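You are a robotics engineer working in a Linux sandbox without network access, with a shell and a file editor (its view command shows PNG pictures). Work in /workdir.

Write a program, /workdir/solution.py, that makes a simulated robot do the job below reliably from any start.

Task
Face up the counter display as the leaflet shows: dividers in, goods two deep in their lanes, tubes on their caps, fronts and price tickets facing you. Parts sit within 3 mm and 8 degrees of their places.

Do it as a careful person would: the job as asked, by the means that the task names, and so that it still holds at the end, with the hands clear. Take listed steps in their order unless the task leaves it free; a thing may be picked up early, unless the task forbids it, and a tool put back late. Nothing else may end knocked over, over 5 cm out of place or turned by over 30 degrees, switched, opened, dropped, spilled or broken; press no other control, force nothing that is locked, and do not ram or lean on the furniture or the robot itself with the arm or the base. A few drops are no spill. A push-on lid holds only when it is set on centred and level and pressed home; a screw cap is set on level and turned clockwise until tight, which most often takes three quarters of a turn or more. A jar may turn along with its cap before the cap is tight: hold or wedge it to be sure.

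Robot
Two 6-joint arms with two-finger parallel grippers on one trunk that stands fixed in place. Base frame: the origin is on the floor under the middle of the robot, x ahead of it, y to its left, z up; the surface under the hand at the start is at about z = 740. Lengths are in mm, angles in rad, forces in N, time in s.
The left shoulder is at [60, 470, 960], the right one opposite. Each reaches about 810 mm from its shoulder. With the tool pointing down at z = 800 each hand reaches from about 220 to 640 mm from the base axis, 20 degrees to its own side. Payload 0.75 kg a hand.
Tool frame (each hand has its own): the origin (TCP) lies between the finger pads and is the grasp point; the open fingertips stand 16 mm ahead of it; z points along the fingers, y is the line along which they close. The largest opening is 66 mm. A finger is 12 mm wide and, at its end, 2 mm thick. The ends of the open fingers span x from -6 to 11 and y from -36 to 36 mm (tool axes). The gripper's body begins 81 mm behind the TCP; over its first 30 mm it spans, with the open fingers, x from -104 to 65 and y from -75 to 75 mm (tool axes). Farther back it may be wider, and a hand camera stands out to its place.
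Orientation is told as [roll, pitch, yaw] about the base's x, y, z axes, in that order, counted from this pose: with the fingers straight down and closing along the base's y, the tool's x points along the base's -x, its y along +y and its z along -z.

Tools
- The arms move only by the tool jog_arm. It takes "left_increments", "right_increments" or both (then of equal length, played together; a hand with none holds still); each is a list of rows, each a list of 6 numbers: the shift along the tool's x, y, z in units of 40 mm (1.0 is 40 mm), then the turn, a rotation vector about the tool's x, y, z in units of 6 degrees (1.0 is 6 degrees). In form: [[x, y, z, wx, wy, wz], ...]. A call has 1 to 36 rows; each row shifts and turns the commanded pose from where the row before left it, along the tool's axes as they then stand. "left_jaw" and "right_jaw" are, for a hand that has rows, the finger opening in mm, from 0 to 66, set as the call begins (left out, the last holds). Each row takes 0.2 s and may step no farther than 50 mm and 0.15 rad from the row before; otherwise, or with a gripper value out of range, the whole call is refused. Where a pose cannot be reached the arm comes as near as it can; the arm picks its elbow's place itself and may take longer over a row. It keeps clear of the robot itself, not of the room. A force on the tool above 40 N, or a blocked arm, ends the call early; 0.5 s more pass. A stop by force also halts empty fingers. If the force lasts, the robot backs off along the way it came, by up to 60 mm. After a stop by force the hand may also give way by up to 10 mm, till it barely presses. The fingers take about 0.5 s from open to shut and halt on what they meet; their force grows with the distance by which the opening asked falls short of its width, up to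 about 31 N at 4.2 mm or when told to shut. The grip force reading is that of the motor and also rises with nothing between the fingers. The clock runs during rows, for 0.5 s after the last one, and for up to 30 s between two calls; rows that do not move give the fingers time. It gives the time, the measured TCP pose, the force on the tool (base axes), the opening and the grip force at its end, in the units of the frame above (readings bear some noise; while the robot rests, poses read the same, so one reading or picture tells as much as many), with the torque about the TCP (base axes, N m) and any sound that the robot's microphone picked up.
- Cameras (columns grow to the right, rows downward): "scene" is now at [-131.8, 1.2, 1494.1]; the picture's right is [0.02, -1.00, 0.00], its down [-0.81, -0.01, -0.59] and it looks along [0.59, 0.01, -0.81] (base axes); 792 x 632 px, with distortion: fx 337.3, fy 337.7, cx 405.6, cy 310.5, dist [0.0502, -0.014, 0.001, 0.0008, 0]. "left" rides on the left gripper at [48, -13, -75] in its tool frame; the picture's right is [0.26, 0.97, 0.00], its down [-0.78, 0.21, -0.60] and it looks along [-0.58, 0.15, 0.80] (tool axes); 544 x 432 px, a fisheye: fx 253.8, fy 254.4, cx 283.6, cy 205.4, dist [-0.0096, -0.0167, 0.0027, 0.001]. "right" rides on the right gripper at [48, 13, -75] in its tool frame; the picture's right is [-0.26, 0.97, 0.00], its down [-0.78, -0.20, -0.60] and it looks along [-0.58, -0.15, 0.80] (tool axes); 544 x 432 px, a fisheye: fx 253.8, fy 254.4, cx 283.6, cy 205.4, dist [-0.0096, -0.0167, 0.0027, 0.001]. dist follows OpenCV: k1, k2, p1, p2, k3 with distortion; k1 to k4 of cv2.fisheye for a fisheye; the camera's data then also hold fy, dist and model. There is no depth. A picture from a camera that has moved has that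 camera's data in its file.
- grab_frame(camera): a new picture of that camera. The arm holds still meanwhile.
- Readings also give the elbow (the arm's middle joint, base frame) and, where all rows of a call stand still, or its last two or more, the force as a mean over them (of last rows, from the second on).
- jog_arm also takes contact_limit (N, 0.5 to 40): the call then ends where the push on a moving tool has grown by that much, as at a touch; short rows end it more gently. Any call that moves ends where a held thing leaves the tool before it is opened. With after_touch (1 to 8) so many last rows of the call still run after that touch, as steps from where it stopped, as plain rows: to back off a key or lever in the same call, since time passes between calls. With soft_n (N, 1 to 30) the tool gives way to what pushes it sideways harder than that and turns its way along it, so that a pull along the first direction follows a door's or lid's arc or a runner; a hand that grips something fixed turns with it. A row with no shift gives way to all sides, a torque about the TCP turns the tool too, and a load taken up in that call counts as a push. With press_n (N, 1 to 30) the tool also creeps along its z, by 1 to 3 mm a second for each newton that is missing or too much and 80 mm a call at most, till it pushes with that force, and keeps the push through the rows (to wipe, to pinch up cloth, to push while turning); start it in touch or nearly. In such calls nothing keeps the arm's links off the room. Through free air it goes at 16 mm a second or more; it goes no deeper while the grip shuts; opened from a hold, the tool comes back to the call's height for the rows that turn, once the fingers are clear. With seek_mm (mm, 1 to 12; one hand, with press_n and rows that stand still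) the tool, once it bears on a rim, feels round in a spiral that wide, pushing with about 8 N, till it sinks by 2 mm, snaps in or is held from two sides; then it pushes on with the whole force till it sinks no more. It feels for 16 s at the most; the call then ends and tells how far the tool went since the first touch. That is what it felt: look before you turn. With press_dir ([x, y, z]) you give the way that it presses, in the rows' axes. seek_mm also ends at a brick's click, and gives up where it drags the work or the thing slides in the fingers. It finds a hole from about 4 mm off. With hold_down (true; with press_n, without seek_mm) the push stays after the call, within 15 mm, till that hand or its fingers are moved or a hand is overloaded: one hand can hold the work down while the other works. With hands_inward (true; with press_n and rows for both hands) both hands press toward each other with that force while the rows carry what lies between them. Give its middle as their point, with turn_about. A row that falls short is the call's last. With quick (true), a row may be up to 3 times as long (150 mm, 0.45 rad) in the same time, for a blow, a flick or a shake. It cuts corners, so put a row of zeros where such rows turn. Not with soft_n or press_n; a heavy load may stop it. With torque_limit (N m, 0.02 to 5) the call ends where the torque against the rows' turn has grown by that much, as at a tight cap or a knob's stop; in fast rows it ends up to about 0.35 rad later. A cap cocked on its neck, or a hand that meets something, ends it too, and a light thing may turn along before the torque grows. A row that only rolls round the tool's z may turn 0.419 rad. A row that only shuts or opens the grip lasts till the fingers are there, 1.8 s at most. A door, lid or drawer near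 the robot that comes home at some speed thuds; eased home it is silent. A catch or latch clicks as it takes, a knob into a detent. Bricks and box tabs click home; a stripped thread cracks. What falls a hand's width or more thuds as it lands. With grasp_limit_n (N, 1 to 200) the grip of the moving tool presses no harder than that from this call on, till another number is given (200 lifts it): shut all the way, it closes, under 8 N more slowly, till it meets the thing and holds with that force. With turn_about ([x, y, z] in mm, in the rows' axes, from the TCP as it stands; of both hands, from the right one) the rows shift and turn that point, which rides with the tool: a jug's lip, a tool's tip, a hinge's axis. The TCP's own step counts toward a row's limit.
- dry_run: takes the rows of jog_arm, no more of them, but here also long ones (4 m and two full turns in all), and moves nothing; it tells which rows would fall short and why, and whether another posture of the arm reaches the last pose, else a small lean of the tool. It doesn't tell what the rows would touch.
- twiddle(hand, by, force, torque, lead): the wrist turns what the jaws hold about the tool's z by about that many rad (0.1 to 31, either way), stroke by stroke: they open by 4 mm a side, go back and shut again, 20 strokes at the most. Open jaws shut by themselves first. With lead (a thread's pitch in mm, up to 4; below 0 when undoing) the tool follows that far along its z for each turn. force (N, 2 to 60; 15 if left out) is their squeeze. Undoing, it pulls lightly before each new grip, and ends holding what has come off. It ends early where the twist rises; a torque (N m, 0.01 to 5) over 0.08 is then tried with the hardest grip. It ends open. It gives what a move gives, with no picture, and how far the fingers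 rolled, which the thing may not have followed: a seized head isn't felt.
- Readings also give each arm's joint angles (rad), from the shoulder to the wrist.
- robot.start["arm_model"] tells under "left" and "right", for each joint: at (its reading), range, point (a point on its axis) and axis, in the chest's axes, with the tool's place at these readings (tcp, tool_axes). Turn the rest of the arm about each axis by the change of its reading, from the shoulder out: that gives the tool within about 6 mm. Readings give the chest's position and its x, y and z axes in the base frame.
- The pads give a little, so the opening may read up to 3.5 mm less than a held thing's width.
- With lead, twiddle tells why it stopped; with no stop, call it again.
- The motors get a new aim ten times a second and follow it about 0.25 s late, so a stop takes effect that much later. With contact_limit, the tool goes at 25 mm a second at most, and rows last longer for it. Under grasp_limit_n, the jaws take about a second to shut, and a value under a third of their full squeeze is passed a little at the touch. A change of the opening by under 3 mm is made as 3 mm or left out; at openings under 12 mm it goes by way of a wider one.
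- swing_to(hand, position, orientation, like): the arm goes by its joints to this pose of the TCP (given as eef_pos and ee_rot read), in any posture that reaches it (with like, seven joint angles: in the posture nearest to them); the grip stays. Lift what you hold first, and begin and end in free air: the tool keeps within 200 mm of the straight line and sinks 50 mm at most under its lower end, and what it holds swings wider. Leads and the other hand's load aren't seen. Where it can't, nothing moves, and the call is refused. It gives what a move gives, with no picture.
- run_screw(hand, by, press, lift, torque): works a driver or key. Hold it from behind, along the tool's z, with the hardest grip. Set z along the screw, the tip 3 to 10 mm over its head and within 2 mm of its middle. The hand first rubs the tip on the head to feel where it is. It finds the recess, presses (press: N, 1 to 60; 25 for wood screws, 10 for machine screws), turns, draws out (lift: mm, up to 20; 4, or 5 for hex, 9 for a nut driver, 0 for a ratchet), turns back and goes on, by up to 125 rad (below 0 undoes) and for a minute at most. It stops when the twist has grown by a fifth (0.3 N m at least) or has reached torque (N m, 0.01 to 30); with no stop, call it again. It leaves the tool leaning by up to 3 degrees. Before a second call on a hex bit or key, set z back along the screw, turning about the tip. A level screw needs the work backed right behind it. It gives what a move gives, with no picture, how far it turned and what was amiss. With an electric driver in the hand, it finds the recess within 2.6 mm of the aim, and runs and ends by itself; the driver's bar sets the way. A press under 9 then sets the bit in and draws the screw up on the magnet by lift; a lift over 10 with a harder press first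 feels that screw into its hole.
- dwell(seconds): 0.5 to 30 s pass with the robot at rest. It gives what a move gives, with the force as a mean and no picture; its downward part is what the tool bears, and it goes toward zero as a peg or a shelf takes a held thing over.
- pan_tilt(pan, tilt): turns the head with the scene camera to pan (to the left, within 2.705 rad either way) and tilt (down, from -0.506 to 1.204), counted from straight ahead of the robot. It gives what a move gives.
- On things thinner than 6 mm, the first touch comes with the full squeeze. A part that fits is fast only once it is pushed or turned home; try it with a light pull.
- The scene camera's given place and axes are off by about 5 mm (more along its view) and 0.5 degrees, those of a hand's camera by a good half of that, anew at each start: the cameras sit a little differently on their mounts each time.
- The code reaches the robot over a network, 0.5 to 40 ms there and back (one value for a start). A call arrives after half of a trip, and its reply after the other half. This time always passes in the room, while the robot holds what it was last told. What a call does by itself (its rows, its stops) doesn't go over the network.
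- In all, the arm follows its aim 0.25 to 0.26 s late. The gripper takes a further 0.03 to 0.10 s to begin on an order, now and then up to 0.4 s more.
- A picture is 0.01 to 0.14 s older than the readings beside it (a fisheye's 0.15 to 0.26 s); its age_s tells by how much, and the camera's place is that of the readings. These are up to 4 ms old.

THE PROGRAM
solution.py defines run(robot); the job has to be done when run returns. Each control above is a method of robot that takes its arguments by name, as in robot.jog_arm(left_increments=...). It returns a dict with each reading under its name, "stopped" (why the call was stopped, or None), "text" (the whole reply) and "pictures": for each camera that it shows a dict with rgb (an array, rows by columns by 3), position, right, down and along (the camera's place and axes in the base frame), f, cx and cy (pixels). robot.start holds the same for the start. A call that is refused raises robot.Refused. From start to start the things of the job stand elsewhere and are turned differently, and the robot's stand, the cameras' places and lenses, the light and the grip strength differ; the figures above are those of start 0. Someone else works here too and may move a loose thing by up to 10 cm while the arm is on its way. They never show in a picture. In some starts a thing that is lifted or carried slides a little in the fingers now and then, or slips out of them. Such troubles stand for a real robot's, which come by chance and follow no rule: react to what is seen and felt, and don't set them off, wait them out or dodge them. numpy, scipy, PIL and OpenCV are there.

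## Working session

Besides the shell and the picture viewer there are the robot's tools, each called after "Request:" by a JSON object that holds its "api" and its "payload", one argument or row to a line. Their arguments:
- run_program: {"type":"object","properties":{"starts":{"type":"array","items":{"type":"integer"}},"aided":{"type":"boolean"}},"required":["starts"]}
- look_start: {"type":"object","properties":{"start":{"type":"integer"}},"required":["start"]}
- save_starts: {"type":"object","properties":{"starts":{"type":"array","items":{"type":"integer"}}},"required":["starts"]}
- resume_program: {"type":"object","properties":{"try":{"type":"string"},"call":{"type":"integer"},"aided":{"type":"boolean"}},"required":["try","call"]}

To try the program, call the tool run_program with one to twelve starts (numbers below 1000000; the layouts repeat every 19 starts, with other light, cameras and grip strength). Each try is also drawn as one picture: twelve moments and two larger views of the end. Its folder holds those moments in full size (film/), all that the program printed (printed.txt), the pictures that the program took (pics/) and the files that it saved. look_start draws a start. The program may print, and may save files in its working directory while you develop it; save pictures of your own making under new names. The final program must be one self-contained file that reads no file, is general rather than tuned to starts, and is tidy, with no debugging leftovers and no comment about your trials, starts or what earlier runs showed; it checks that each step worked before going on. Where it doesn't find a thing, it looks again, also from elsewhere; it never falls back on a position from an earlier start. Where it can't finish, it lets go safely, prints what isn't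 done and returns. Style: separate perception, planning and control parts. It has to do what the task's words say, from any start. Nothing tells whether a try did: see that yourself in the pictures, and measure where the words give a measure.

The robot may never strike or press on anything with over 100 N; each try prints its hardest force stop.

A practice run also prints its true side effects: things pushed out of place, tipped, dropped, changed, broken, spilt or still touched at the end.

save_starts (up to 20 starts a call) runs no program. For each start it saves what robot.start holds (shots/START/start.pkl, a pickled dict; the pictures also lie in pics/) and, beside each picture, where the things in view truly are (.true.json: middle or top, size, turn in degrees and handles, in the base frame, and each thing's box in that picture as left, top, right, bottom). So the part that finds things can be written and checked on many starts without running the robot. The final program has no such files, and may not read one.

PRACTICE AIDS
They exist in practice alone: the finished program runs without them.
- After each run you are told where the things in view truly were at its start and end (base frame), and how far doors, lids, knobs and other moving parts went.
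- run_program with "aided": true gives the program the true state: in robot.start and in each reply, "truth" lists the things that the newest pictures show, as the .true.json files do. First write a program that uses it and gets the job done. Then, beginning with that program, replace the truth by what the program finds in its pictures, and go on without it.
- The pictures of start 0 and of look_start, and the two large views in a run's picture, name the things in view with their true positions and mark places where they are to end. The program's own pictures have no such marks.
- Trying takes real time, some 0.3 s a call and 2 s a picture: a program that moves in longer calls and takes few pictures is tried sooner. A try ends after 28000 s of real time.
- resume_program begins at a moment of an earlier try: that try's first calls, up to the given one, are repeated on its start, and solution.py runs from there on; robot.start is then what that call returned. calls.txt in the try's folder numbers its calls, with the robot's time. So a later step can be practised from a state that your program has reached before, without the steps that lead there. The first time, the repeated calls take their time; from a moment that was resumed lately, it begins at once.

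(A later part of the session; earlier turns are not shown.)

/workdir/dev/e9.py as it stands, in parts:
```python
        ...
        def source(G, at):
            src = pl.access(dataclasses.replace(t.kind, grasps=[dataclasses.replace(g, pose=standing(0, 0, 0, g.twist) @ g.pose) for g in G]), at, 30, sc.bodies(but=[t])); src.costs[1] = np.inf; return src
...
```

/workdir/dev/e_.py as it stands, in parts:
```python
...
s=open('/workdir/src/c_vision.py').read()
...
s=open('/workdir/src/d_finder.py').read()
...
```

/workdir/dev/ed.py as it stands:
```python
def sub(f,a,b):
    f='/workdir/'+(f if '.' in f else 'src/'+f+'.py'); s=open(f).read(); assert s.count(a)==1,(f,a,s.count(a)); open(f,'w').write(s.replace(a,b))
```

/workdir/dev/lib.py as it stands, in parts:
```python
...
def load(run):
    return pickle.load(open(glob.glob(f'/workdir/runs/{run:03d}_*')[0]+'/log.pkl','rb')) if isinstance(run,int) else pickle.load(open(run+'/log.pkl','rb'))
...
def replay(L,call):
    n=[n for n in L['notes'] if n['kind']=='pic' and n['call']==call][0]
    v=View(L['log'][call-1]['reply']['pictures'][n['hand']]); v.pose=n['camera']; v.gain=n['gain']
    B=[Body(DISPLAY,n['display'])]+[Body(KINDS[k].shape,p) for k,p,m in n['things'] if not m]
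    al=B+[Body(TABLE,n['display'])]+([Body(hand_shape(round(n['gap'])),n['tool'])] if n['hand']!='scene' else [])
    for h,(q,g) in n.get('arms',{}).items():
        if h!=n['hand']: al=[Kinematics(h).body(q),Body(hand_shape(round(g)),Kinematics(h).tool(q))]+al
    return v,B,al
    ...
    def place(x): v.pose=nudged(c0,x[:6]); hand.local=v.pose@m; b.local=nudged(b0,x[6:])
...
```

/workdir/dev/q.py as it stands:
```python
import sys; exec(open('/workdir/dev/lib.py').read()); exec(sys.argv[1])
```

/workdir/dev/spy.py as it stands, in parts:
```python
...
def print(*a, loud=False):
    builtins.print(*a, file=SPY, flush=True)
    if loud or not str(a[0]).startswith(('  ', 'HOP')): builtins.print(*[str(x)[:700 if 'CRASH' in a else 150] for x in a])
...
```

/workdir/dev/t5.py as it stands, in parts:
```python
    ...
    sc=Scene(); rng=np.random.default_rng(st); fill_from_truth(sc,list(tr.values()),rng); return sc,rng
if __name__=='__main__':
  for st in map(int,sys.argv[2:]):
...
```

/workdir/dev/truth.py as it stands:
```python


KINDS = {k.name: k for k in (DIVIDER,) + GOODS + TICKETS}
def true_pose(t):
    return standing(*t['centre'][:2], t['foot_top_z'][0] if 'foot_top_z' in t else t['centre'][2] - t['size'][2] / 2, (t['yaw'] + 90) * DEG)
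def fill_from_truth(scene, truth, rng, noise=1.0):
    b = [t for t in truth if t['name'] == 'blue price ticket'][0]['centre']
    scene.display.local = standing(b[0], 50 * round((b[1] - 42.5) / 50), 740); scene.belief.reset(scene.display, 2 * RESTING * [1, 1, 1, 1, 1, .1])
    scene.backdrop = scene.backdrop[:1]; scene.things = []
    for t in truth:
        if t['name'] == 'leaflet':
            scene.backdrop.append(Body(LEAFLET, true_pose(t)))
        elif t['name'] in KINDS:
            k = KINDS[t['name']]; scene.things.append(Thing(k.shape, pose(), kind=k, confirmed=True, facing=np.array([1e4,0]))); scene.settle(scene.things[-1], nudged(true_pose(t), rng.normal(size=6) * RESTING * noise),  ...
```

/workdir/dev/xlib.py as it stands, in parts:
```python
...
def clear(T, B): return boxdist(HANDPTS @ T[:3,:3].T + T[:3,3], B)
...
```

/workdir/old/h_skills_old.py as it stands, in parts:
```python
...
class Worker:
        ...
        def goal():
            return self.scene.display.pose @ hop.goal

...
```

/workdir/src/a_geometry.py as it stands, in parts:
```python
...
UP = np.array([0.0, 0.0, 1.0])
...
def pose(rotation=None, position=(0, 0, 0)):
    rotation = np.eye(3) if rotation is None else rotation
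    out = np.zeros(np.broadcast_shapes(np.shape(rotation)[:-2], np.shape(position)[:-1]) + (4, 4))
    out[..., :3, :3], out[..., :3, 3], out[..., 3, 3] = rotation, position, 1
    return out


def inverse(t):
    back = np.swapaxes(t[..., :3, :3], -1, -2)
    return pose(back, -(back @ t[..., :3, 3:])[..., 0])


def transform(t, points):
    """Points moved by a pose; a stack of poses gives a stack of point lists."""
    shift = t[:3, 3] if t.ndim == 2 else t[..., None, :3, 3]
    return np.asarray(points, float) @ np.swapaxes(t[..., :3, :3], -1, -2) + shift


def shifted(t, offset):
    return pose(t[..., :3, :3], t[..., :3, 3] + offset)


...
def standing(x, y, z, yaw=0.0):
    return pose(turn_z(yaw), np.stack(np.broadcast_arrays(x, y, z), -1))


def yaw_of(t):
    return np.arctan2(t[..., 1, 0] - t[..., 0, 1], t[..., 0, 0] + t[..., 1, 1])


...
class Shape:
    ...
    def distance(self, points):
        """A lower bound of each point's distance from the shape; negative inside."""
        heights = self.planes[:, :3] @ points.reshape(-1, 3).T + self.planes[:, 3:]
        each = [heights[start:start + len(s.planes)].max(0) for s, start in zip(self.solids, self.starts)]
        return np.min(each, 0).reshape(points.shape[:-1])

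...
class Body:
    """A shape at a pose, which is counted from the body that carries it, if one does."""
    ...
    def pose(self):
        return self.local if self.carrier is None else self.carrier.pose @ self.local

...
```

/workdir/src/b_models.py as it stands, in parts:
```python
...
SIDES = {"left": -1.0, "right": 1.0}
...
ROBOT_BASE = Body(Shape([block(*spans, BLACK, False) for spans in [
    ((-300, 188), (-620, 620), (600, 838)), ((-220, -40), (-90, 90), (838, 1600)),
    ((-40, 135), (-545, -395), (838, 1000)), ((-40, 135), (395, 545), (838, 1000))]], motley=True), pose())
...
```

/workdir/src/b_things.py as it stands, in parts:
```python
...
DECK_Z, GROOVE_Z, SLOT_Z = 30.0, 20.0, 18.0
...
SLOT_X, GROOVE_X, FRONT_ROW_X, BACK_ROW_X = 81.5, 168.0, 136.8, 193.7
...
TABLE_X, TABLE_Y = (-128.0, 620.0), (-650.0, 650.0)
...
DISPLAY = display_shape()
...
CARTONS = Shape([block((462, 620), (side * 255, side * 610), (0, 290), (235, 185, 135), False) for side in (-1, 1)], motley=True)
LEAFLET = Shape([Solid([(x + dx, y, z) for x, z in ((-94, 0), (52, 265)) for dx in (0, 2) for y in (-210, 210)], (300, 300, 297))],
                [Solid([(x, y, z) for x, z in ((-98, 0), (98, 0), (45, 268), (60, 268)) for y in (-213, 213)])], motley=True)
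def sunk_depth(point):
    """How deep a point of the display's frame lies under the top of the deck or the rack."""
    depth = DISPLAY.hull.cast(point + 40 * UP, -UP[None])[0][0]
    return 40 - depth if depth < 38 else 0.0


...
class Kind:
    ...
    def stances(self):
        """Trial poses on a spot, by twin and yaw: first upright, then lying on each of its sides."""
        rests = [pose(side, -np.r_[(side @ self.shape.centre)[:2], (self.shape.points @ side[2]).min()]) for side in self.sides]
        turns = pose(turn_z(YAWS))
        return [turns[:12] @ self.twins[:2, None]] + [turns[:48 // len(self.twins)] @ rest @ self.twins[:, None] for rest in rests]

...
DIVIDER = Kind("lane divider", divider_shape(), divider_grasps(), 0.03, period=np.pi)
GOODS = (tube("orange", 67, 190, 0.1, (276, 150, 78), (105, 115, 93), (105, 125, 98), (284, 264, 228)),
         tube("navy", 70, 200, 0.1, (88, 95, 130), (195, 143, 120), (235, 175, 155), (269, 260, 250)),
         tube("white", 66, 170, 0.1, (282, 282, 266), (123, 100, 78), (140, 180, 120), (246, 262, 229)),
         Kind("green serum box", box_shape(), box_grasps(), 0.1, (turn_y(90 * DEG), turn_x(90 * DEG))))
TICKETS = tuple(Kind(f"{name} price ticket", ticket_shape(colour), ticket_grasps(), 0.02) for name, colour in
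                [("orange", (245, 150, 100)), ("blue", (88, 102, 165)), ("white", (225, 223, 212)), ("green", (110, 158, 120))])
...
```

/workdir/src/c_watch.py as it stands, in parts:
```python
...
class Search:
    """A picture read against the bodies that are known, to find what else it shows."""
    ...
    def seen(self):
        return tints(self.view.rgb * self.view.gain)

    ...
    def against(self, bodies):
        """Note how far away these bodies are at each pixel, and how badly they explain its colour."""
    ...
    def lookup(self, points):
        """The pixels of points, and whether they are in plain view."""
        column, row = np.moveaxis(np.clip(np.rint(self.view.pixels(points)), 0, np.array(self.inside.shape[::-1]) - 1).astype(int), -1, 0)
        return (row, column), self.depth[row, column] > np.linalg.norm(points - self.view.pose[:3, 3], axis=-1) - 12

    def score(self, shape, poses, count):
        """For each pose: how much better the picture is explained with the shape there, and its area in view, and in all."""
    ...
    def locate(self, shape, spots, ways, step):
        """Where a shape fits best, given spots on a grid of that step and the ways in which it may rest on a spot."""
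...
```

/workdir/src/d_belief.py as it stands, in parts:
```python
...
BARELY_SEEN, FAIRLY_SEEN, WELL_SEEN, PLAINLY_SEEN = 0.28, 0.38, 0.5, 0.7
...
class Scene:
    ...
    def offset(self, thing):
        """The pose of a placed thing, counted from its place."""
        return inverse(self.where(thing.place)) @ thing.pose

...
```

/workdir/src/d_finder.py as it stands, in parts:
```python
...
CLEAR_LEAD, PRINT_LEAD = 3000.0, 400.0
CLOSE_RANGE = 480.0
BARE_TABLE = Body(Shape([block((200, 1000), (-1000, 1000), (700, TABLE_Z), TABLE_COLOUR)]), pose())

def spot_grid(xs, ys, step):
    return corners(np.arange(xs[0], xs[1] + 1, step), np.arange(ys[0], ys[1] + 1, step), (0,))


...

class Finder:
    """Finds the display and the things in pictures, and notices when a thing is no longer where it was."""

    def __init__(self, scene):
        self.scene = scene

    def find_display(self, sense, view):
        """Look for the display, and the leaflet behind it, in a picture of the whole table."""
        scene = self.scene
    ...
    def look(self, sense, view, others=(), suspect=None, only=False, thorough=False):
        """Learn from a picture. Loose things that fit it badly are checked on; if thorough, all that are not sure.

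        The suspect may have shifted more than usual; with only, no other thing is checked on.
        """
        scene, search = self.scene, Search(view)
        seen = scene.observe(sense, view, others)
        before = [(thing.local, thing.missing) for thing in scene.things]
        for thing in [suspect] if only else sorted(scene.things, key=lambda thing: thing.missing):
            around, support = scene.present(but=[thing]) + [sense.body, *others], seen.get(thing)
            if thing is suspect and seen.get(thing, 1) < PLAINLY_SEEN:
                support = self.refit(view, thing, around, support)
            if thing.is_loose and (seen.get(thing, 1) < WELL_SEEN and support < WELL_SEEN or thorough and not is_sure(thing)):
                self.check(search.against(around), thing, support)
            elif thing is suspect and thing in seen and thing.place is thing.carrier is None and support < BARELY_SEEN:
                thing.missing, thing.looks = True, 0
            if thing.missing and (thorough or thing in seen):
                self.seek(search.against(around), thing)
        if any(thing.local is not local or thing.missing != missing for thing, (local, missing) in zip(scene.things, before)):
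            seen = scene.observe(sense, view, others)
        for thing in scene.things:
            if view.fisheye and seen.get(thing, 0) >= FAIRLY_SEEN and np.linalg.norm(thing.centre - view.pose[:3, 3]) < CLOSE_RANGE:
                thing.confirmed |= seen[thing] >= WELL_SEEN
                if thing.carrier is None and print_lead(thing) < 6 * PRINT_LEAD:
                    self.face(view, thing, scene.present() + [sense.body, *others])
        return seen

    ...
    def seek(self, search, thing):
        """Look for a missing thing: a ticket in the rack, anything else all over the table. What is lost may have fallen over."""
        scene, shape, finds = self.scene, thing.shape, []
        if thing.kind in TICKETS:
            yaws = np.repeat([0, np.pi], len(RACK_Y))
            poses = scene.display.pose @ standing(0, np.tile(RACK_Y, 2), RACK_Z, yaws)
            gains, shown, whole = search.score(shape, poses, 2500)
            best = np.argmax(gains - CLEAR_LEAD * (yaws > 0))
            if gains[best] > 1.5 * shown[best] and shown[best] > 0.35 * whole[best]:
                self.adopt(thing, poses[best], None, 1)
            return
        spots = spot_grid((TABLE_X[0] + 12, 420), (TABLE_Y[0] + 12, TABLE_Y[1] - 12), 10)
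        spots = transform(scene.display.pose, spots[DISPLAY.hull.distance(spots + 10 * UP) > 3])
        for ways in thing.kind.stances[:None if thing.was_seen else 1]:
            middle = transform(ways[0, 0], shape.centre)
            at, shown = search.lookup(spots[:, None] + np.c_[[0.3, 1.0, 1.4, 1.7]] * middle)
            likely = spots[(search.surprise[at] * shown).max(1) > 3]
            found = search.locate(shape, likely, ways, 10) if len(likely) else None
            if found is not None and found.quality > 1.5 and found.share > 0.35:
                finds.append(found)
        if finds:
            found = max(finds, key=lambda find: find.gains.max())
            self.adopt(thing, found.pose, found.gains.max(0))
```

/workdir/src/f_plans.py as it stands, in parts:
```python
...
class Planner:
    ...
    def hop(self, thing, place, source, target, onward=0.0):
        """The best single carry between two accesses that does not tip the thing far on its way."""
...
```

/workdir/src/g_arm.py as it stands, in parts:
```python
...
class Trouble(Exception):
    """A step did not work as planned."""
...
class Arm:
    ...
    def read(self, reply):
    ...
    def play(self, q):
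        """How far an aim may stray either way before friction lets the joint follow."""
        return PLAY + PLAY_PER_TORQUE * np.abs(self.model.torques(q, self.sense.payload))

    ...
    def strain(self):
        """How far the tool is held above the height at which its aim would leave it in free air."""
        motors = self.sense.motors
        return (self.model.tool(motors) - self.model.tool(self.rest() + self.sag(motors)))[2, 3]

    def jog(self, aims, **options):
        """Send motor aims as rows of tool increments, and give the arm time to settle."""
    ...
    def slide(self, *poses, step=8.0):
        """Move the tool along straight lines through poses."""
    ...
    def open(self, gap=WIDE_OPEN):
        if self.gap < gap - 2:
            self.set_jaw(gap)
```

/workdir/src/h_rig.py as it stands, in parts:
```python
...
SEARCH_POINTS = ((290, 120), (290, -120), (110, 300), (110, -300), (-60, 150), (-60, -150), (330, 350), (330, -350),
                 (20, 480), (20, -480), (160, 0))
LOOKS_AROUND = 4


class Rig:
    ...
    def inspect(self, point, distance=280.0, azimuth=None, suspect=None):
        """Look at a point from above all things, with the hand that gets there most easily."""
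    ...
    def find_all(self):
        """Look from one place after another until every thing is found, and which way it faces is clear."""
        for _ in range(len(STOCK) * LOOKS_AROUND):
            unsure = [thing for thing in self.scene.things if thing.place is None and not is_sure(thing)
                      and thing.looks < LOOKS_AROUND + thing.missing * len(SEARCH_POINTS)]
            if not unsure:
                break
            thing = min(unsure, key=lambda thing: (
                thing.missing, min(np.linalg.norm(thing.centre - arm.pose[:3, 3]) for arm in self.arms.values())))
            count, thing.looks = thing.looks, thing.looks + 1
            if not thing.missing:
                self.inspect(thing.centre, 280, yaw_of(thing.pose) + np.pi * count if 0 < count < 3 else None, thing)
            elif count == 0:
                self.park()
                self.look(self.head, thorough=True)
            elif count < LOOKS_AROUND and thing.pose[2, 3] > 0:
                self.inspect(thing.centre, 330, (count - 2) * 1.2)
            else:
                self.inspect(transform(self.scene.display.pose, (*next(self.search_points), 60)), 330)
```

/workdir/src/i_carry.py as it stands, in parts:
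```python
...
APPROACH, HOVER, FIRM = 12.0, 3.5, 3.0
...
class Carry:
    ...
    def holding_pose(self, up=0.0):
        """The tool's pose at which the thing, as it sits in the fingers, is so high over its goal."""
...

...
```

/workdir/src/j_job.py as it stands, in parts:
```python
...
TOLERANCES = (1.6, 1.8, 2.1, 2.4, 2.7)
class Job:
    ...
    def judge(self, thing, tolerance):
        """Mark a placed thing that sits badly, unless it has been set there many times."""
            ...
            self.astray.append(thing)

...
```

```bash
cd /workdir/dev && cat > e12.py <<'EOF'
from ed import sub
# ghosts
sub('b_things','''    its stance, and facing that for each of its twins; confirmed tells that a hand's camera has seen it well;
    looks counts the pictures taken to make sure of it.
''','''    its stance, and facing that for each of its twins; confirmed tells that a hand's camera has seen it well where
    it is now, and was_seen that one ever has; looks counts the pictures taken to make sure of it.
''')
sub('b_things','''    looks: int = 0

    @property
    def was_seen(self):
        return self.facing is not None
''','''    was_seen: bool = False
    looks: int = 0
''')
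sub('d_finder','''                thing.confirmed |= seen[thing] >= WELL_SEEN
''','''                thing.confirmed |= seen[thing] >= WELL_SEEN
                thing.was_seen |= thing.confirmed
''')
sub('d_finder','''    """Finds the display and the things in pictures, and notices when a thing is no longer where it was."""

    def __init__(self, scene):
        self.scene = scene
''','''    """Finds the display and the things in pictures, and notices when a thing is no longer where it was.

    false_spots lists for each kind the spots where it seemed to be, but no close look bore that out.
    """

    def __init__(self, scene):
        self.scene, self.false_spots = scene, defaultdict(list)
''')
sub('d_finder','''    def check(self, search, thing, support):''','''    def dismiss(self, thing):
        """Give up believing in a thing where it seemed to be."""
        self.false_spots[thing.kind].append(thing.spot)
        thing.missing = True

    def check(self, search, thing, support):''')
sub('d_finder','''        for ways in thing.kind.stances[''','''        for spot in self.false_spots[thing.kind]:
            spots = spots[np.linalg.norm(spots - spot, axis=1) > 45]
        for ways in thing.kind.stances[''')
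sub('h_rig','''            if not thing.missing:
                self.inspect(thing.centre, 280, yaw_of(thing.pose) + np.pi * count if 0 < count < 3 else None, thing)
''','''            if not thing.missing:
                self.inspect(thing.centre, 280, yaw_of(thing.pose) + np.pi * count if 0 < count < 3 else None, thing)
                if thing.looks == LOOKS_AROUND and not thing.confirmed:
                    self.finder.dismiss(thing)
''')
sub('j_job','''                for thing in self.scene.things:
                    thing.looks = 0
''','''                self.rig.finder.false_spots.clear()
                for thing in self.scene.things:
                    thing.looks = 0
''')
# drift by hand and hold
sub('j_job','''    astray lists the things that have to be set into their places anew. drifts tells for each time that a place
    was filled how far goods ended from where they were aimed.
''','''    astray lists the things that have to be set into their places anew, and attempts each place as often as it was
    filled. drifts tells, by place, arm and width of the grip, how far goods ended from where they were aimed.
''')
sub('j_job','''        self.astray, self.drifts, self.hops = [], defaultdict(list), 0
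''','''        self.astray, self.attempts, self.drifts, self.hops = [], [], defaultdict(list), 0
''')
sub('j_job','''len(self.drifts[thing.place]) <= len(TOLERANCES)''','''self.attempts.count(thing.place) <= len(TOLERANCES)''')
sub('j_job','''        """Make a hop, allowing for how goods drifted at its place before, and judge how the thing sits."""
        thing, drift = hop.thing, sum(self.drifts[hop.place], np.zeros(3)) / (len(self.drifts[hop.place]) + 0.7)
''','''        """Make a hop, allowing for how goods drifted when set there like that before, and judge how the thing sits."""
        thing, drifts = hop.thing, self.drifts[hop.place, hop.source.arm, round(hop.grasp.width)]
        drift = sum(drifts, np.zeros(3)) / (len(drifts) + 0.7)
''')
sub('j_job','''            drifts = self.drifts[thing.place]
            self.judge(thing, TOLERANCES[min(len(drifts), len(TOLERANCES) - 1)])
            drifts.append(np.clip(self.scene.offset(thing)[:3, 3] + drift, -3, 3) * [1, 1, 0] * (thing.kind in GOODS))
''','''            self.judge(thing, TOLERANCES[min(self.attempts.count(thing.place), len(TOLERANCES) - 1)])
            self.attempts.append(thing.place)
            if thing.kind in GOODS and thing.place is hop.place:
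                drifts.append(np.clip(self.scene.offset(thing)[:3, 3] + drift, -3, 3) * [1, 1, 0])
''')
# way in behind the lip
sub('b_things','''    """Where a kind of thing belongs, in which step, from how high it is lowered there and how deep it sinks."""
''','''    """Where a kind of thing belongs, in which step, from how high it is lowered there and how deep it sinks.

    It is lowered by setback behind its place, which keeps the front row off the display's lip.
    """
''')
sub('b_things','''    depth: float = 0.0

''','''    depth: float = 0.0
    setback: float = 0.0

''')
sub('b_things','''standing(x, y, DECK_Z), step, 56)
             for row, x, step in (("back", BACK_ROW_X, 2), ("front", FRONT_ROW_X, 3))''','''standing(x, y, DECK_Z), step, 56, 0, setback)
             for row, x, step, setback in (("back", BACK_ROW_X, 2, 0), ("front", FRONT_ROW_X, 3, 3))''')
sub('i_carry','''    def holding_pose(self, up=0.0):
        """The tool's pose at which the thing, as it sits in the fingers, is so high over its goal."""
        return shifted(self.goal.pose, up * UP) @ inverse(self.thing.local)
''','''    def holding_pose(self, up, back=0.0):
        """The tool's pose at which the thing, as it sits in the fingers, is so high over its goal and so far behind it."""
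        return shifted(self.goal.pose, up * UP + back * self.goal.pose[:3, 0]) @ inverse(self.thing.local)
''')
sub('i_carry','''        depth = sunk_depth(self.goal.local[:3, 3])
        try:
            arm.slide(self.holding_pose(visit.lift), self.holding_pose(depth + APPROACH))
''','''        depth, setback = sunk_depth(self.goal.local[:3, 3]), place.setback if place else 0.0
        try:
            arm.slide(self.holding_pose(visit.lift, setback), self.holding_pose(depth + APPROACH, setback))
''')
sub('i_carry','APPROACH, HOVER, FIRM = 12.0, 3.5, 3.0','APPROACH, HOVER, FIRM = 12.0, 3.5, 3.0')
# strain guard
sub('g_arm','''            self.jog([middle + 0.85 * np.sign(step) * self.play(self.q)] * 2 + [middle])
''','''            self.jog([middle + 0.85 * np.sign(step) * self.play(self.q)] * 2 + [middle])
            if self.strain() > MOST_STRAIN:
                self.aim = None
                raise Trouble(f"the {self.hand} hand is held up by something")
''')
sub('g_arm','''LEAST_BEND = 0.068
''','''LEAST_BEND = 0.068
MOST_STRAIN = 22.0
''')
EOF
python e12.py; cat > t6.py <<'EOF'
import sys; exec(open('/workdir/dev/lib.py').read())
# force readings after 5-row jogs (trims)
for f in sorted(glob.glob('/workdir/runs/02[01]_*')):
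    L=load(f); F=[]
    for i,e in enumerate(L['log'],1):
        for h in SIDES:
            if len(e['kw'].get(h+'_increments',[]))==5 and 'reply' in e: F.append((e['reply'][h+'_force'][2],i))
    F.sort(reverse=True); print(f[-11:],len(F),[(round(a),i) for a,i in F[:10]])
EOF
python t6.py
```

```text
/020_start1 288 [(0, 1289), (0, 669), (0, 599), (0, 1334), (0, 1287), (0, 1073), (0, 83), (0, 519), (0, 98), (0, 1314)]
/020_start3 149 [(1, 699), (0, 1044), (0, 819), (0, 700), (0, 369), (0, 1002), (0, 957), (0, 768), (0, 1003), (0, 960)]
/020_start4 96 [(1, 847), (0, 845), (0, 801), (0, 863), (0, 862), (0, 485), (0, 112), (0, 486), (0, 52), (0, 51)]
/020_start5 95 [(1, 721), (0, 357), (0, 932), (0, 698), (0, 74), (0, 812), (0, 583), (0, 485), (0, 484), (0, 465)]
/020_start6 85 [(2, 660), (1, 848), (1, 846), (0, 746), (0, 748), (0, 764), (0, 219), (0, 852), (0, 806), (0, 720)]
021_start26 7 [(0, 100), (0, 61), (0, 60), (-1, 101), (-1, 99), (-1, 66), (-1, 62)]
021_start27 122 [(2, 39), (1, 85), (0, 158), (0, 557), (0, 461), (0, 522), (0, 353), (0, 127), (0, 130), (0, 129)]
021_start28 145 [(37, 692), (37, 568), (33, 691), (30, 567), (30, 566), (30, 688), (25, 687), (25, 686), (24, 563), (22, 562)]
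021_start29 108 [(1, 590), (1, 705), (1, 772), (0, 940), (0, 56), (0, 885), (0, 820), (0, 592), (0, 94), (0, 636)]
021_start30 94 [(1, 919), (0, 103), (0, 696), (0, 381), (0, 918), (0, 821), (0, 784), (0, 1050), (0, 962), (0, 352)]
```

```bash
cd /workdir/dev && cat > e12.py <<'EOF'
from ed import sub
sub('d_finder','''    """Finds the display and the things in pictures, and notices when a thing is no longer where it was.

    false_spots lists for each kind the spots where it seemed to be, but no close look bore that out.
    """

    def __init__(self, scene):
        self.scene, self.false_spots = scene, defaultdict(list)
''','''    """Finds the display and the things in pictures, and notices when a thing is no longer where it was."""

    def __init__(self, scene):
        self.scene = scene
''')
sub('d_finder','''    def dismiss(self, thing):
        """Give up believing in a thing where it seemed to be."""
        self.false_spots[thing.kind].append(thing.spot)
        thing.missing = True

''','')
sub('d_finder','''        for spot in self.false_spots[thing.kind]:
            spots = spots[np.linalg.norm(spots - spot, axis=1) > 45]
''','''        if not thing.missing:
            spots = spots[np.linalg.norm(spots - thing.spot, axis=1) > 60]
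''')
sub('d_finder','''found.share > 0.35:
                finds''','''found.share > (0.35 if thing.missing else 0.55):
                finds''')
sub('d_finder','''        """Look for a missing thing: a ticket''','''        """Look for a missing or doubtful thing: a ticket''')
sub('d_finder','''anything else all over the table. What is lost may have fallen over."""''','''anything else all over the table.

        What has been seen and lost may have fallen over.
        """''')
sub('d_finder','''            if thing.missing and (thorough or thing in seen):
''','''            if thing.missing and (thorough or thing in seen) or thorough and is_doubtful(thing):
''')
sub('d_finder','''class Finder:''','''def is_doubtful(thing):
    """Whether looks from all sides have not borne out a find, so that the thing may well be elsewhere."""
    return thing.is_loose and not thing.confirmed and thing.looks >= LOOKS_AROUND


class Finder:''')
sub('d_finder','''CLOSE_RANGE = 480.0
''','''CLOSE_RANGE, LOOKS_AROUND = 480.0, 4
''')
sub('h_rig','''LOOKS_AROUND = 4
''','')
sub('h_rig','''                if thing.looks == LOOKS_AROUND and not thing.confirmed:
                    self.finder.dismiss(thing)
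''','')
sub('h_rig','''LOOKS_AROUND + thing.missing * len(SEARCH_POINTS)]''','''LOOKS_AROUND + (thing.missing or is_doubtful(thing)) * len(SEARCH_POINTS)]''')
sub('h_rig','''            if not thing.missing:
''','''            if count < LOOKS_AROUND and not thing.missing:
''')
sub('j_job','''                self.rig.finder.false_spots.clear()
''','')
EOF
python e12.py; cd ..; python dev/q.py "pics('/workdir/runs/021_start26',[19,21,25,39],2,1.2)"
```

```text
(no output)
```

View /workdir/v/a.png

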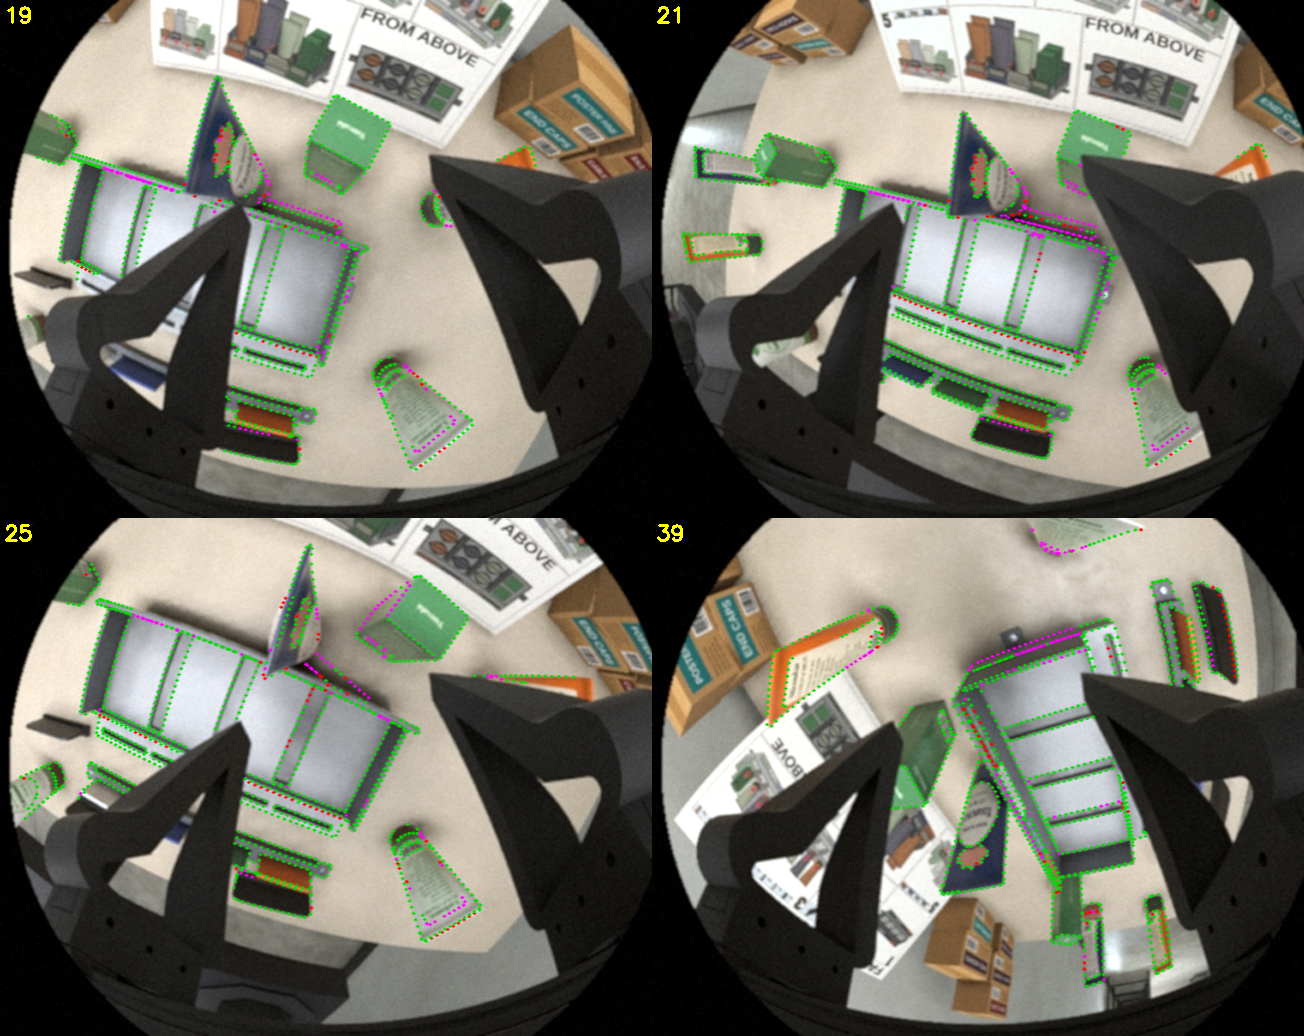

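```bash
cd /workdir/dev && cat > an21.py <<'EOF'
import sys; exec(open('/workdir/dev/lib.py').read())
def best(search,D,kind,stances):
    shape=kind.shape
    spots = spot_grid((TABLE_X[0] + 12, 420), (TABLE_Y[0] + 12, TABLE_Y[1] - 12), 10)
    spots = transform(D.pose, spots[DISPLAY.hull.distance(spots + 10 * UP) > 3]); out=[]
    for ways in stances:
        middle = transform(ways[0, 0], shape.centre)
        at, shown = search.lookup(spots[:, None] + np.c_[[0.3, 1.0, 1.4, 1.7]] * middle)
        likely = spots[(search.surprise[at] * shown).max(1) > 3]
        if len(likely): out.append(search.locate(shape, likely, ways, 10))
    return max(out,key=lambda f:f.gains.max(),default=None)
def full(L,n):
    v,B,al=replay(L,n['call']); lf=[t for t in L['start']['truth']+[t for e in L['log'][:60] for t in e.get('reply',{}).get('truth',[])] if t['name']=='leaflet']
    return v,B,al+[Body(CARTONS,n['display']),ROBOT_BASE]+[Body(LEAFLET,true_pose(t)) for t in lf[:1]]
if __name__=='__main__':
  for run in sys.argv[1:]:
    L=load('/workdir/runs/'+run); first=[n for n in L['notes'] if n['kind']=='hop'][0]['call']
    P=[n for n in L['notes'] if n['kind']=='pic' and n['call']<=first and not any(m for k,p,m in n['things'])][-6:]
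    P+=[n for n in L['notes'] if n['kind']=='pic' and n['hand']=='scene' and n['call']>first][:1]
    for n in P:
        v,B,al=full(L,n); s=Search(v); txt=[]
        for kind in (DIVIDER,)+GOODS:
            f=best(s.against(al),B[0],kind,kind.stances[:1])
            if f is not None and f.quality>1 and f.share>.3: txt.append('GHOST %s q%.1f s%.2f %s'%(kind.name[:5],f.quality,f.share,np.round(transform(inverse(B[0].pose),f.pose[:3,3])[:2])))
        real=[]
        for b in B[1:]:
            kind=[k for k in KINDS.values() if k.shape is b.shape][0]
            if kind in TICKETS: continue
            g,sh,wh=s.against([a for a in al if a is not b]).score(b.shape,b.pose,2500)
            if sh>.35*wh: real.append('%s%.1f'%(kind.name[0],g/sh))
        print(run[-7:],n['call'],n['hand'][0],' '.join(sorted(real)),'|',*txt,flush=True)
EOF
export OMP_NUM_THREADS=1 OPENBLAS_NUM_THREADS=1; python an21.py 021_start26 021_start27 021_start28 020_start1 > /tmp/o1 & python an21.py 021_start29 021_start30 020_start3 020_start5 > /tmp/o2; wait; cat /tmp/o1 /tmp/o2 | cut -c1-190
```

```text
start26 31 r g3.9 l3.0 n1.8 n2.1 o2.6 | GHOST lane  q3.6 s0.52 [ 47. 255.]
start26 33 r g5.4 n3.7 n5.9 o1.8 w1.2 | GHOST lane  q4.9 s0.75 [ 54. 252.]
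start26 35 r l2.2 l5.1 n5.6 o3.4 w1.6 w4.0 | GHOST lane  q5.5 s0.66 [ 54. 248.] GHOST orang q1.1 s0.71 [ 74. 242.]
start26 37 r g5.3 l1.6 l4.4 n3.9 o0.7 w2.9 w4.7 | GHOST white q1.0 s0.63 [424. 282.]
start26 39 r g4.4 g5.2 l3.4 n2.4 n3.3 o1.8 o2.6 w2.7 | GHOST lane  q3.5 s0.90 [ 167. -167.]
start26 41 r g3.7 g5.2 l3.2 n2.0 n2.9 o0.8 o2.7 |
start26 44 s g5.8 l3.4 l4.4 n4.1 o4.7 w3.4 w4.9 | GHOST lane  q1.8 s0.44 [ 47. 250.]
start27 25 r g5.1 l6.0 n2.1 o4.0 w4.4 | GHOST lane  q1.2 s0.42 [38. 81.]
start27 27 r g5.5 l4.3 n3.4 o2.3 w2.0 |
start27 30 l g3.0 l3.4 l3.4 l3.5 n1.8 n3.1 w3.3 | GHOST lane  q2.8 s0.96 [164. 166.] GHOST orang q1.4 s0.36 [ 92. 475.]
start27 34 s g6.0 g6.3 l4.3 l4.3 l5.3 n0.6 n1.2 o5.0 w3.1 w4.0 |
start28 19 r g5.9 l4.5 l4.8 l5.7 n1.8 w4.5 | GHOST lane  q3.6 s0.72 [239. -92.]
start28 21 r l5.2 l5.9 n2.8 o3.3 w5.2 |
start28 24 l g4.4 n0.0 n4.7 o4.6 w2.3 | GHOST lane  q2.1 s0.98 [171. 163.]
start28 27 l g3.9 g4.9 l2.9 l4.3 l4.7 n4.2 o4.2 o4.8 w4.1 | GHOST lane  q1.8 s0.98 [172. 165.]
start28 29 l g3.2 l3.2 l4.5 o2.7 w4.4 | GHOST lane  q2.6 s0.92 [166. 165.]
start28 31 l g1.0 g6.9 l5.1 l5.2 l5.9 n1.7 o5.1 w1.1 w3.9 |
start28 35 s g4.2 g5.9 l4.2 l4.6 l5.5 n0.6 n4.5 o4.4 o5.3 w2.0 |
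_start1 15 r l3.3 l4.0 l4.8 w3.5 | GHOST lane  q1.0 s0.35 [-125.   65.]
_start1 18 l g3.8 n0.8 o3.7 o5.1 w4.4 | GHOST lane  q3.1 s0.93 [175. 162.]
_start1 20 l g2.7 n3.3 |
_start1 22 l n2.0 o3.4 | GHOST lane  q3.3 s0.64 [165. 166.]
_start1 24 l o3.4 w-1.1 | GHOST lane  q2.1 s0.88 [173. 165.]
_start1 27 r g5.3 |
_start1 31 s g3.9 l2.6 l4.0 l5.4 n2.3 o2.5 o2.8 w1.5 w4.5 |
start29 15 r g1.8 l3.7 l3.9 n2.3 o4.2 w1.0 w3.7 | GHOST lane  q2.7 s0.57 [ 194. -172.]
start29 18 r g5.3 o5.8 w2.7 | GHOST lane  q2.6 s0.99 [ 418. -183.]
start29 21 r g5.8 n0.8 o3.7 w2.5 |
start29 24 l g5.6 n3.1 o4.8 w4.5 | GHOST lane  q4.3 s0.99 [358. 180.] GHOST orang q3.4 s0.36 [378. 147.] GHOST navy  q1.8 s0.34 [417. 123.] GHOST white q2.2 s0.48 [391. 141.]
start29 26 l g4.9 l3.6 n0.5 o5.0 w3.3 | GHOST lane  q3.8 s0.98 [368. 172.] GHOST orang q2.9 s0.39 [393. 147.] GHOST navy  q2.1 s0.41 [358. 165.] GHOST white q2.6 s0.44 [379. 143.]
start29 28 l g5.5 l2.7 l2.9 l5.4 n6.7 w2.7 w4.5 |
start29 33 s g5.7 g6.0 l1.5 l2.4 l3.2 n2.5 n4.3 o3.9 w3.4 | GHOST lane  q1.1 s0.41 [ -29. -108.]
start30 21 r g2.9 g3.2 l2.3 l3.7 n1.0 n3.0 o2.0 o2.1 w3.1 w3.8 | GHOST lane  q1.9 s0.41 [ 151. -180.]
start30 23 r g4.0 g4.9 l1.6 l4.0 n2.7 o2.0 o2.8 | GHOST lane  q2.8 s0.46 [ 162. -171.]
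start30 25 r g4.6 l3.3 l3.6 n1.9 o3.5 w2.4 | GHOST lane  q3.2 s0.72 [ 178. -169.]
start30 28 l g5.7 n3.6 o6.5 w3.4 | GHOST lane  q2.0 s0.40 [185. 170.]
start30 30 l l4.9 n3.2 o6.9 w3.7 | GHOST lane  q3.5 s0.46 [180. 172.]
start30 32 l g4.6 l4.0 l4.7 l5.2 w2.6 |
start30 36 s g5.5 l3.4 l4.5 l5.4 n3.1 o3.4 w1.9 w4.5 | GHOST lane  q2.3 s0.75 [-29.  11.] GHOST navy  q1.0 s0.53 [-17.  11.]
_start3 19 r g3.4 l4.1 n3.0 w2.9 w3.0 | GHOST lane  q3.0 s0.50 [ 233. -159.]
_start3 22 l g6.0 l5.4 l5.8 n5.4 o2.5 o3.4 w2.2 | GHOST lane  q1.5 s0.35 [54. 12.]
_start3 24 l g2.9 g5.1 l2.8 l3.5 l5.3 n3.6 n5.5 o3.4 o4.2 w2.9 | GHOST lane  q1.7 s0.95 [164. 162.]
_start3 26 l g3.0 g6.5 l4.5 l6.0 o5.0 w3.0 |
_start3 28 l g6.6 l4.4 l5.0 l6.0 n-1.0 o4.1 o4.9 | GHOST lane  q1.2 s0.45 [161. 170.]
_start3 30 l g6.6 l4.3 l4.8 l5.0 n4.1 w2.2 |
_start3 34 s g6.7 l4.0 l4.1 l5.9 n3.1 n4.4 o2.4 o3.8 w3.0 w4.0 |
_start5 22 r g4.9 l3.8 l4.0 l4.2 n2.8 o0.6 w3.1 | GHOST lane  q4.9 s0.44 [ 238. -120.]
_start5 24 r l4.1 l4.8 o5.0 |
_start5 26 r l5.2 n5.7 o4.6 w2.9 | GHOST lane  q1.2 s0.44 [-116.  159.]
_start5 29 l g2.0 l5.1 l5.2 o3.9 w3.8 | GHOST lane  q2.3 s0.99 [167. 166.] GHOST orang q2.0 s0.38 [ 96. 426.] GHOST navy  q1.3 s0.37 [ 96. 429.]
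_start5 31 l g0.6 l4.5 n2.3 o5.0 w4.9 | GHOST lane  q3.4 s0.95 [169. 162.] GHOST navy  q1.5 s0.32 [420. 234.] GHOST white q2.1 s0.42 [425. 208.] GHOST green q1.7 s0.32 [417. 209.]
_start5 33 l g4.3 g5.9 l3.2 l4.0 l4.2 n1.0 n3.2 o5.2 w1.8 | GHOST lane  q3.9 s1.00 [417. 219.] GHOST orang q1.6 s0.33 [416. 202.]
_start5 37 s g5.4 l3.2 l4.0 l4.7 n1.5 n4.4 o4.3 o4.4 w3.4 |
```

```bash
cd /workdir && sed -n 95,278p src/c_vision.py
```

```text
        found, paint, normal = body.shape.cast((eye - body.pose[:3, 3]) @ rotation, rays @ rotation)
        nearer = found < depth
        depth[nearer], colour[nearer], owner[nearer] = found[nearer], lit(paint[nearer], normal[nearer] @ rotation[2]), index
    return depth, colour, owner


def balance(view, bodies):
    """Set the view's colour gains so that its light surfaces look as the models say."""
    pixels = view.grid(16).reshape(-1, 2)
    pixels = pixels[view.shows(pixels)]
    _, expected, owner = render(view, bodies, pixels)
    view.gain = np.ones(3)
    seen = view.sample(pixels) + 1
    light = (owner >= 0) & (expected.min(1) > 150) & (seen.min(1) > 50)
    if light.sum() > 8:
        view.gain = np.median(expected[light] / seen[light], 0)


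@dataclass
class Edges:
    """Points on a body's visible edges, with the colour step expected across each."""
    body: Body
    points: np.ndarray
    pixels: np.ndarray
    normals: np.ndarray
    steps: np.ndarray
    noise: np.ndarray
    found: np.ndarray = None
    weight: np.ndarray = None


def expected_edges(view, body, bodies, only_prints=False):
    """Sample the edges of one body that the view should show, but none with another body's edge close beside it."""
    eye, spacing = transform(inverse(body.pose), view.pose[:3, 3]), 2.5 if only_prints else 5.0
    ends = np.vstack([body.shape.marks] + [s.points[s.outline(eye)] for s in body.shape.solids if s.tracked and not only_prints])
    length = np.linalg.norm(np.diff(view.pixels(transform(body.pose, ends)), axis=1)[:, 0], axis=1)
    count = np.diff(np.floor(np.cumsum(np.r_[0, np.minimum(length, 700)]) / spacing)).astype(int)
    edge = np.repeat(np.arange(len(ends)), count)
    part = (np.arange(len(edge)) - np.repeat(np.cumsum(count) - count, count) + 0.5) / count[edge]
    run = ends[edge, 1] - ends[edge, 0]
    points = ends[edge, 0] + run * part[:, None]
    pixels = view.pixels(transform(body.pose, points))
    along = unit(view.pixels(transform(body.pose, points + 0.1 * unit(run))) - pixels)
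    normals = along[:, ::-1] * [-1, 1]
    index = np.flatnonzero(view.shows(pixels, 6))
    distance = np.linalg.norm(points[index] - eye, axis=1)
    beside = np.clip(3 * view.focal[0] / distance, 2, 7)
    offsets = np.array(np.broadcast_arrays(-1.2, 1.2, -0.05, 0.05, -beside, beside))
    depth, colour, owner = render(view, bodies, (pixels[index] + offsets[..., None] * normals[index]).reshape(-1, 2))
    depth, colour, own = depth.reshape(6, -1), colour.reshape(6, -1, 3) @ OPPONENT.T, owner.reshape(6, -1) == bodies.index(body)
    steps = colour[1] - colour[0]
    crisp = (np.linalg.norm(colour[3] - colour[2], axis=1) > 8) | (edge[index] < len(body.shape.marks))
    rivalled = (np.linalg.norm(colour[4:] - colour[:2], axis=2) > 18) & ~(own[4:] & own[:2])
    good = (crisp & ~rivalled.any(0) & (depth[2:4].max(0) > distance - 0.8) & (depth[:2].min(0) > distance - 25)
            & (np.linalg.norm(steps, axis=1) > 10))
    index = index[good]
    noise = np.hypot(1.0, MODEL_ERROR * view.focal[0] / distance[good])
    return Edges(body, points[index], pixels[index], normals[index], steps[good], noise)


def edge_response(view, edges, reach):
    """Offsets across the edges, and at each the strength of a colour step of the expected kind."""
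    offsets = np.arange(-int(2 * reach) - 3, int(2 * reach) + 4) / 2
    across = edges.pixels[:, None] + offsets[:, None] * edges.normals[:, None]
    along = edges.normals[:, None, ::-1] * [1, -1]
    profile = sum(view.sample(across + t * along) for t in (-2, -1, 0, 1, 2)) @ OPPONENT.T / 5
    step = profile[:, 4:] - profile[:, :-4]
    wanted = np.broadcast_to(edges.steps[:, None], step.shape).copy()
    unsure = np.abs(edges.steps[:, 0]) < 0.5 * np.linalg.norm(edges.steps[:, 1:], axis=1) + 30
    wanted[unsure, :, 0] = np.sign(step[unsure, :, 0]) * np.maximum(np.abs(wanted[unsure, :, 0]), 20)
    return offsets[2:-2], np.maximum(np.sum(step * unit(wanted), -1), 0)


def match_edges(view, edges, reach):
    """Find for each edge point the likeliest colour step within its reach."""
    if not len(edges.points):
        edges.found, edges.weight = edges.pixels, np.zeros(0)
        return
    offsets, strength = edge_response(view, edges, reach.max())
    inner = strength[:, 1:-1]
    enough = 0.35 * np.linalg.norm(edges.steps, axis=1, keepdims=True) + 6
    peak = (inner >= strength[:, :-2]) & (inner > strength[:, 2:])
    far = np.abs(offsets[1:-1]) / reach[:, None]
    merit = peak * (far <= 1) * np.tanh(inner / enough) * np.exp(-0.5 * far ** 2)
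    best, rows = merit.argmax(1) + 1, np.arange(len(merit))
    before, top, after = (strength[rows, best + k] for k in (-1, 0, 1))
    fine = np.clip(0.25 * (after - before) / (2 * top - before - after + 1e-6), -0.25, 0.25)
    edges.found = edges.pixels + (offsets[best] + fine)[:, None] * edges.normals
    edges.weight = (merit.max(1) > 0) * np.clip((top - 4) / enough[:, 0], 0, 1)


def edge_merit(view, pixels, normals, steps):
    """How well edges would lie on real ones, for each of several trial sets of their pixels."""
    at = np.clip(np.rint(pixels), 0, np.array(view.rgb.shape[1::-1]) - 1).astype(int)
    filters = ((normals[:, :, None] * (unit(steps) @ OPPONENT * view.gain)[:, None, :]).reshape(-1, 6)).astype(np.float32)
    strength = np.einsum("snk,nk->sn", view.gradients[at[..., 1], at[..., 0]], filters)
    size = np.linalg.norm(steps, axis=1)
    return np.clip(strength / (0.4 * size + 10), -0.3, 1) @ np.minimum(size, 60)


def print_evidence(view, body, bodies):
    """How much speaks for a body's prints being where they are expected; negative if they are not there."""
    edges = expected_edges(view, body, bodies, only_prints=True)
    shifts = corners((-1.5, 0, 1.5), (-1.5, 0, 1.5), (0,))[:, None, :2]
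    best = edge_merit(view, edges.pixels + shifts, edges.normals, edges.steps).max()
    return best - 0.5 * np.minimum(np.linalg.norm(edges.steps, axis=1), 60).sum()


def best_shift(view, edge_sets, reach):
    """The shift in the picture that lays the expected edges best on real ones."""
    shifts = np.stack(np.meshgrid(*[np.arange(-reach, reach + 1, 2.0)] * 2), -1).reshape(-1, 2)
    parts = [np.vstack([getattr(e, k) for e in edge_sets]) for k in ("pixels", "normals", "steps")]
    pixels, normals, steps = (part[::1 + len(part) // 300] for part in parts)
    merit = edge_merit(view, pixels + shifts[:, None], normals, steps)
    return shifts[np.argmax(merit * (1 - 0.15 * np.sum(shifts ** 2, 1) / reach ** 2))]


def likely_steps(view, edges, modes, count=4):
    """A few unlike mixes of some ways to move a body that lay its edges well on real ones, found by random trials."""
    body, keep = edges.body, slice(None, None, 1 + len(edges.points) // 200)
    steps = np.random.default_rng(0).uniform(-1, 1, (5000, 6)) @ modes.T
    poses = pose(Rotation.from_rotvec(steps[:, 3:]).as_matrix() @ body.local[:3, :3], body.local[:3, 3] + steps[:, :3])
    points = transform(body.pose @ inverse(body.local) @ poses, edges.points[keep])
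    merit = edge_merit(view, view.pixels(points), edges.normals[keep], edges.steps[keep])
    for _ in range(count):
        best = np.argmax(merit)
        merit[np.linalg.norm(points - points[best], axis=2).mean(1) < 3.5] = -np.inf
        yield steps[best]


@dataclass
class Fit:
    """What an alignment found: its unknowns, their covariance and how well each body fits."""
    x: np.ndarray
    covariance: np.ndarray
    support: dict
    count: dict


def align(sightings, place, covariance, search=0, doubts=(2.0, 1.0, 0.5, 0.2, 0.0)):
    """Fit unknowns x, of mean zero and the given covariance, so that the models' edges lie on the pictures'.

    sightings: (view, bodies to track, all bodies in that view) for each picture.
    place(x) sets the poses of the views and bodies. Each round looks for edges within so many standard
    deviations as its doubt says. With search, a shift of up to so many pixels is sought first.
    """
    prior, probe = np.linalg.inv(covariance), 1e-3 * np.sqrt(np.diag(covariance))
    x = np.zeros(len(prior))

    def across(values):
        place(values)
        return np.concatenate([np.sum(view.pixels(transform(e.body.pose, e.points)) * e.normals, 1) for view, e in sets])

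    for doubt in ((None,) if search else ()) + tuple(doubts):
        place(x)
        sets = [(view, expected_edges(view, body, bodies)) for view, tracked, bodies in sightings for body in tracked]
        ends = np.cumsum([len(e.points) for _, e in sets])[:-1]
        here = across(x)
        slopes = np.stack([(across(x + p * d) - here) / p for p, d in zip(probe, np.eye(len(x)))], 1)
        noise = np.concatenate([e.noise for _, e in sets])
        if doubt is None:
            reach = np.full(len(noise), 10.0)
            for view, _, _ in sightings:
                own = [e for v, e in sets if v is view]
                shift = best_shift(view, own, search)
                for edges in own:
                    edges.found, edges.weight = edges.pixels + shift, np.ones(len(edges.pixels))
        else:
            reach = 2 * noise + doubt * np.minimum(np.sqrt(np.sum(slopes @ covariance * slopes, 1)), 12)
            for (view, edges), part in zip(sets, np.split(reach, ends)):
                match_edges(view, edges, part)
        weight = np.concatenate([e.weight for _, e in sets])
        error = here - np.concatenate([np.sum(e.found * e.normals, 1) for _, e in sets])
        for width in (0.8, 0.6, 0.45, 0.35, 0.3):
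            trust = weight / (1 + (error / (width * reach)) ** 2) ** 2 / (0.6 * reach) ** 2
            information = slopes.T @ (slopes * trust[:, None]) + prior
            step = -np.linalg.solve(information, slopes.T @ (trust * error) + prior @ x)
            x, error = x + step, error + slopes @ step
    place(x)
    support, count = {}, {}
    for (_, edges), good in zip(sets, np.split(weight * (np.abs(error) < 1.2 * noise), ends)):
        support[edges.body] = support.get(edges.body, 0) + good.sum()
        count[edges.body] = count.get(edges.body, 0) + len(good)
    return Fit(x, np.linalg.inv(information), {b: support[b] / max(count[b], 1) for b in count}, count)
```

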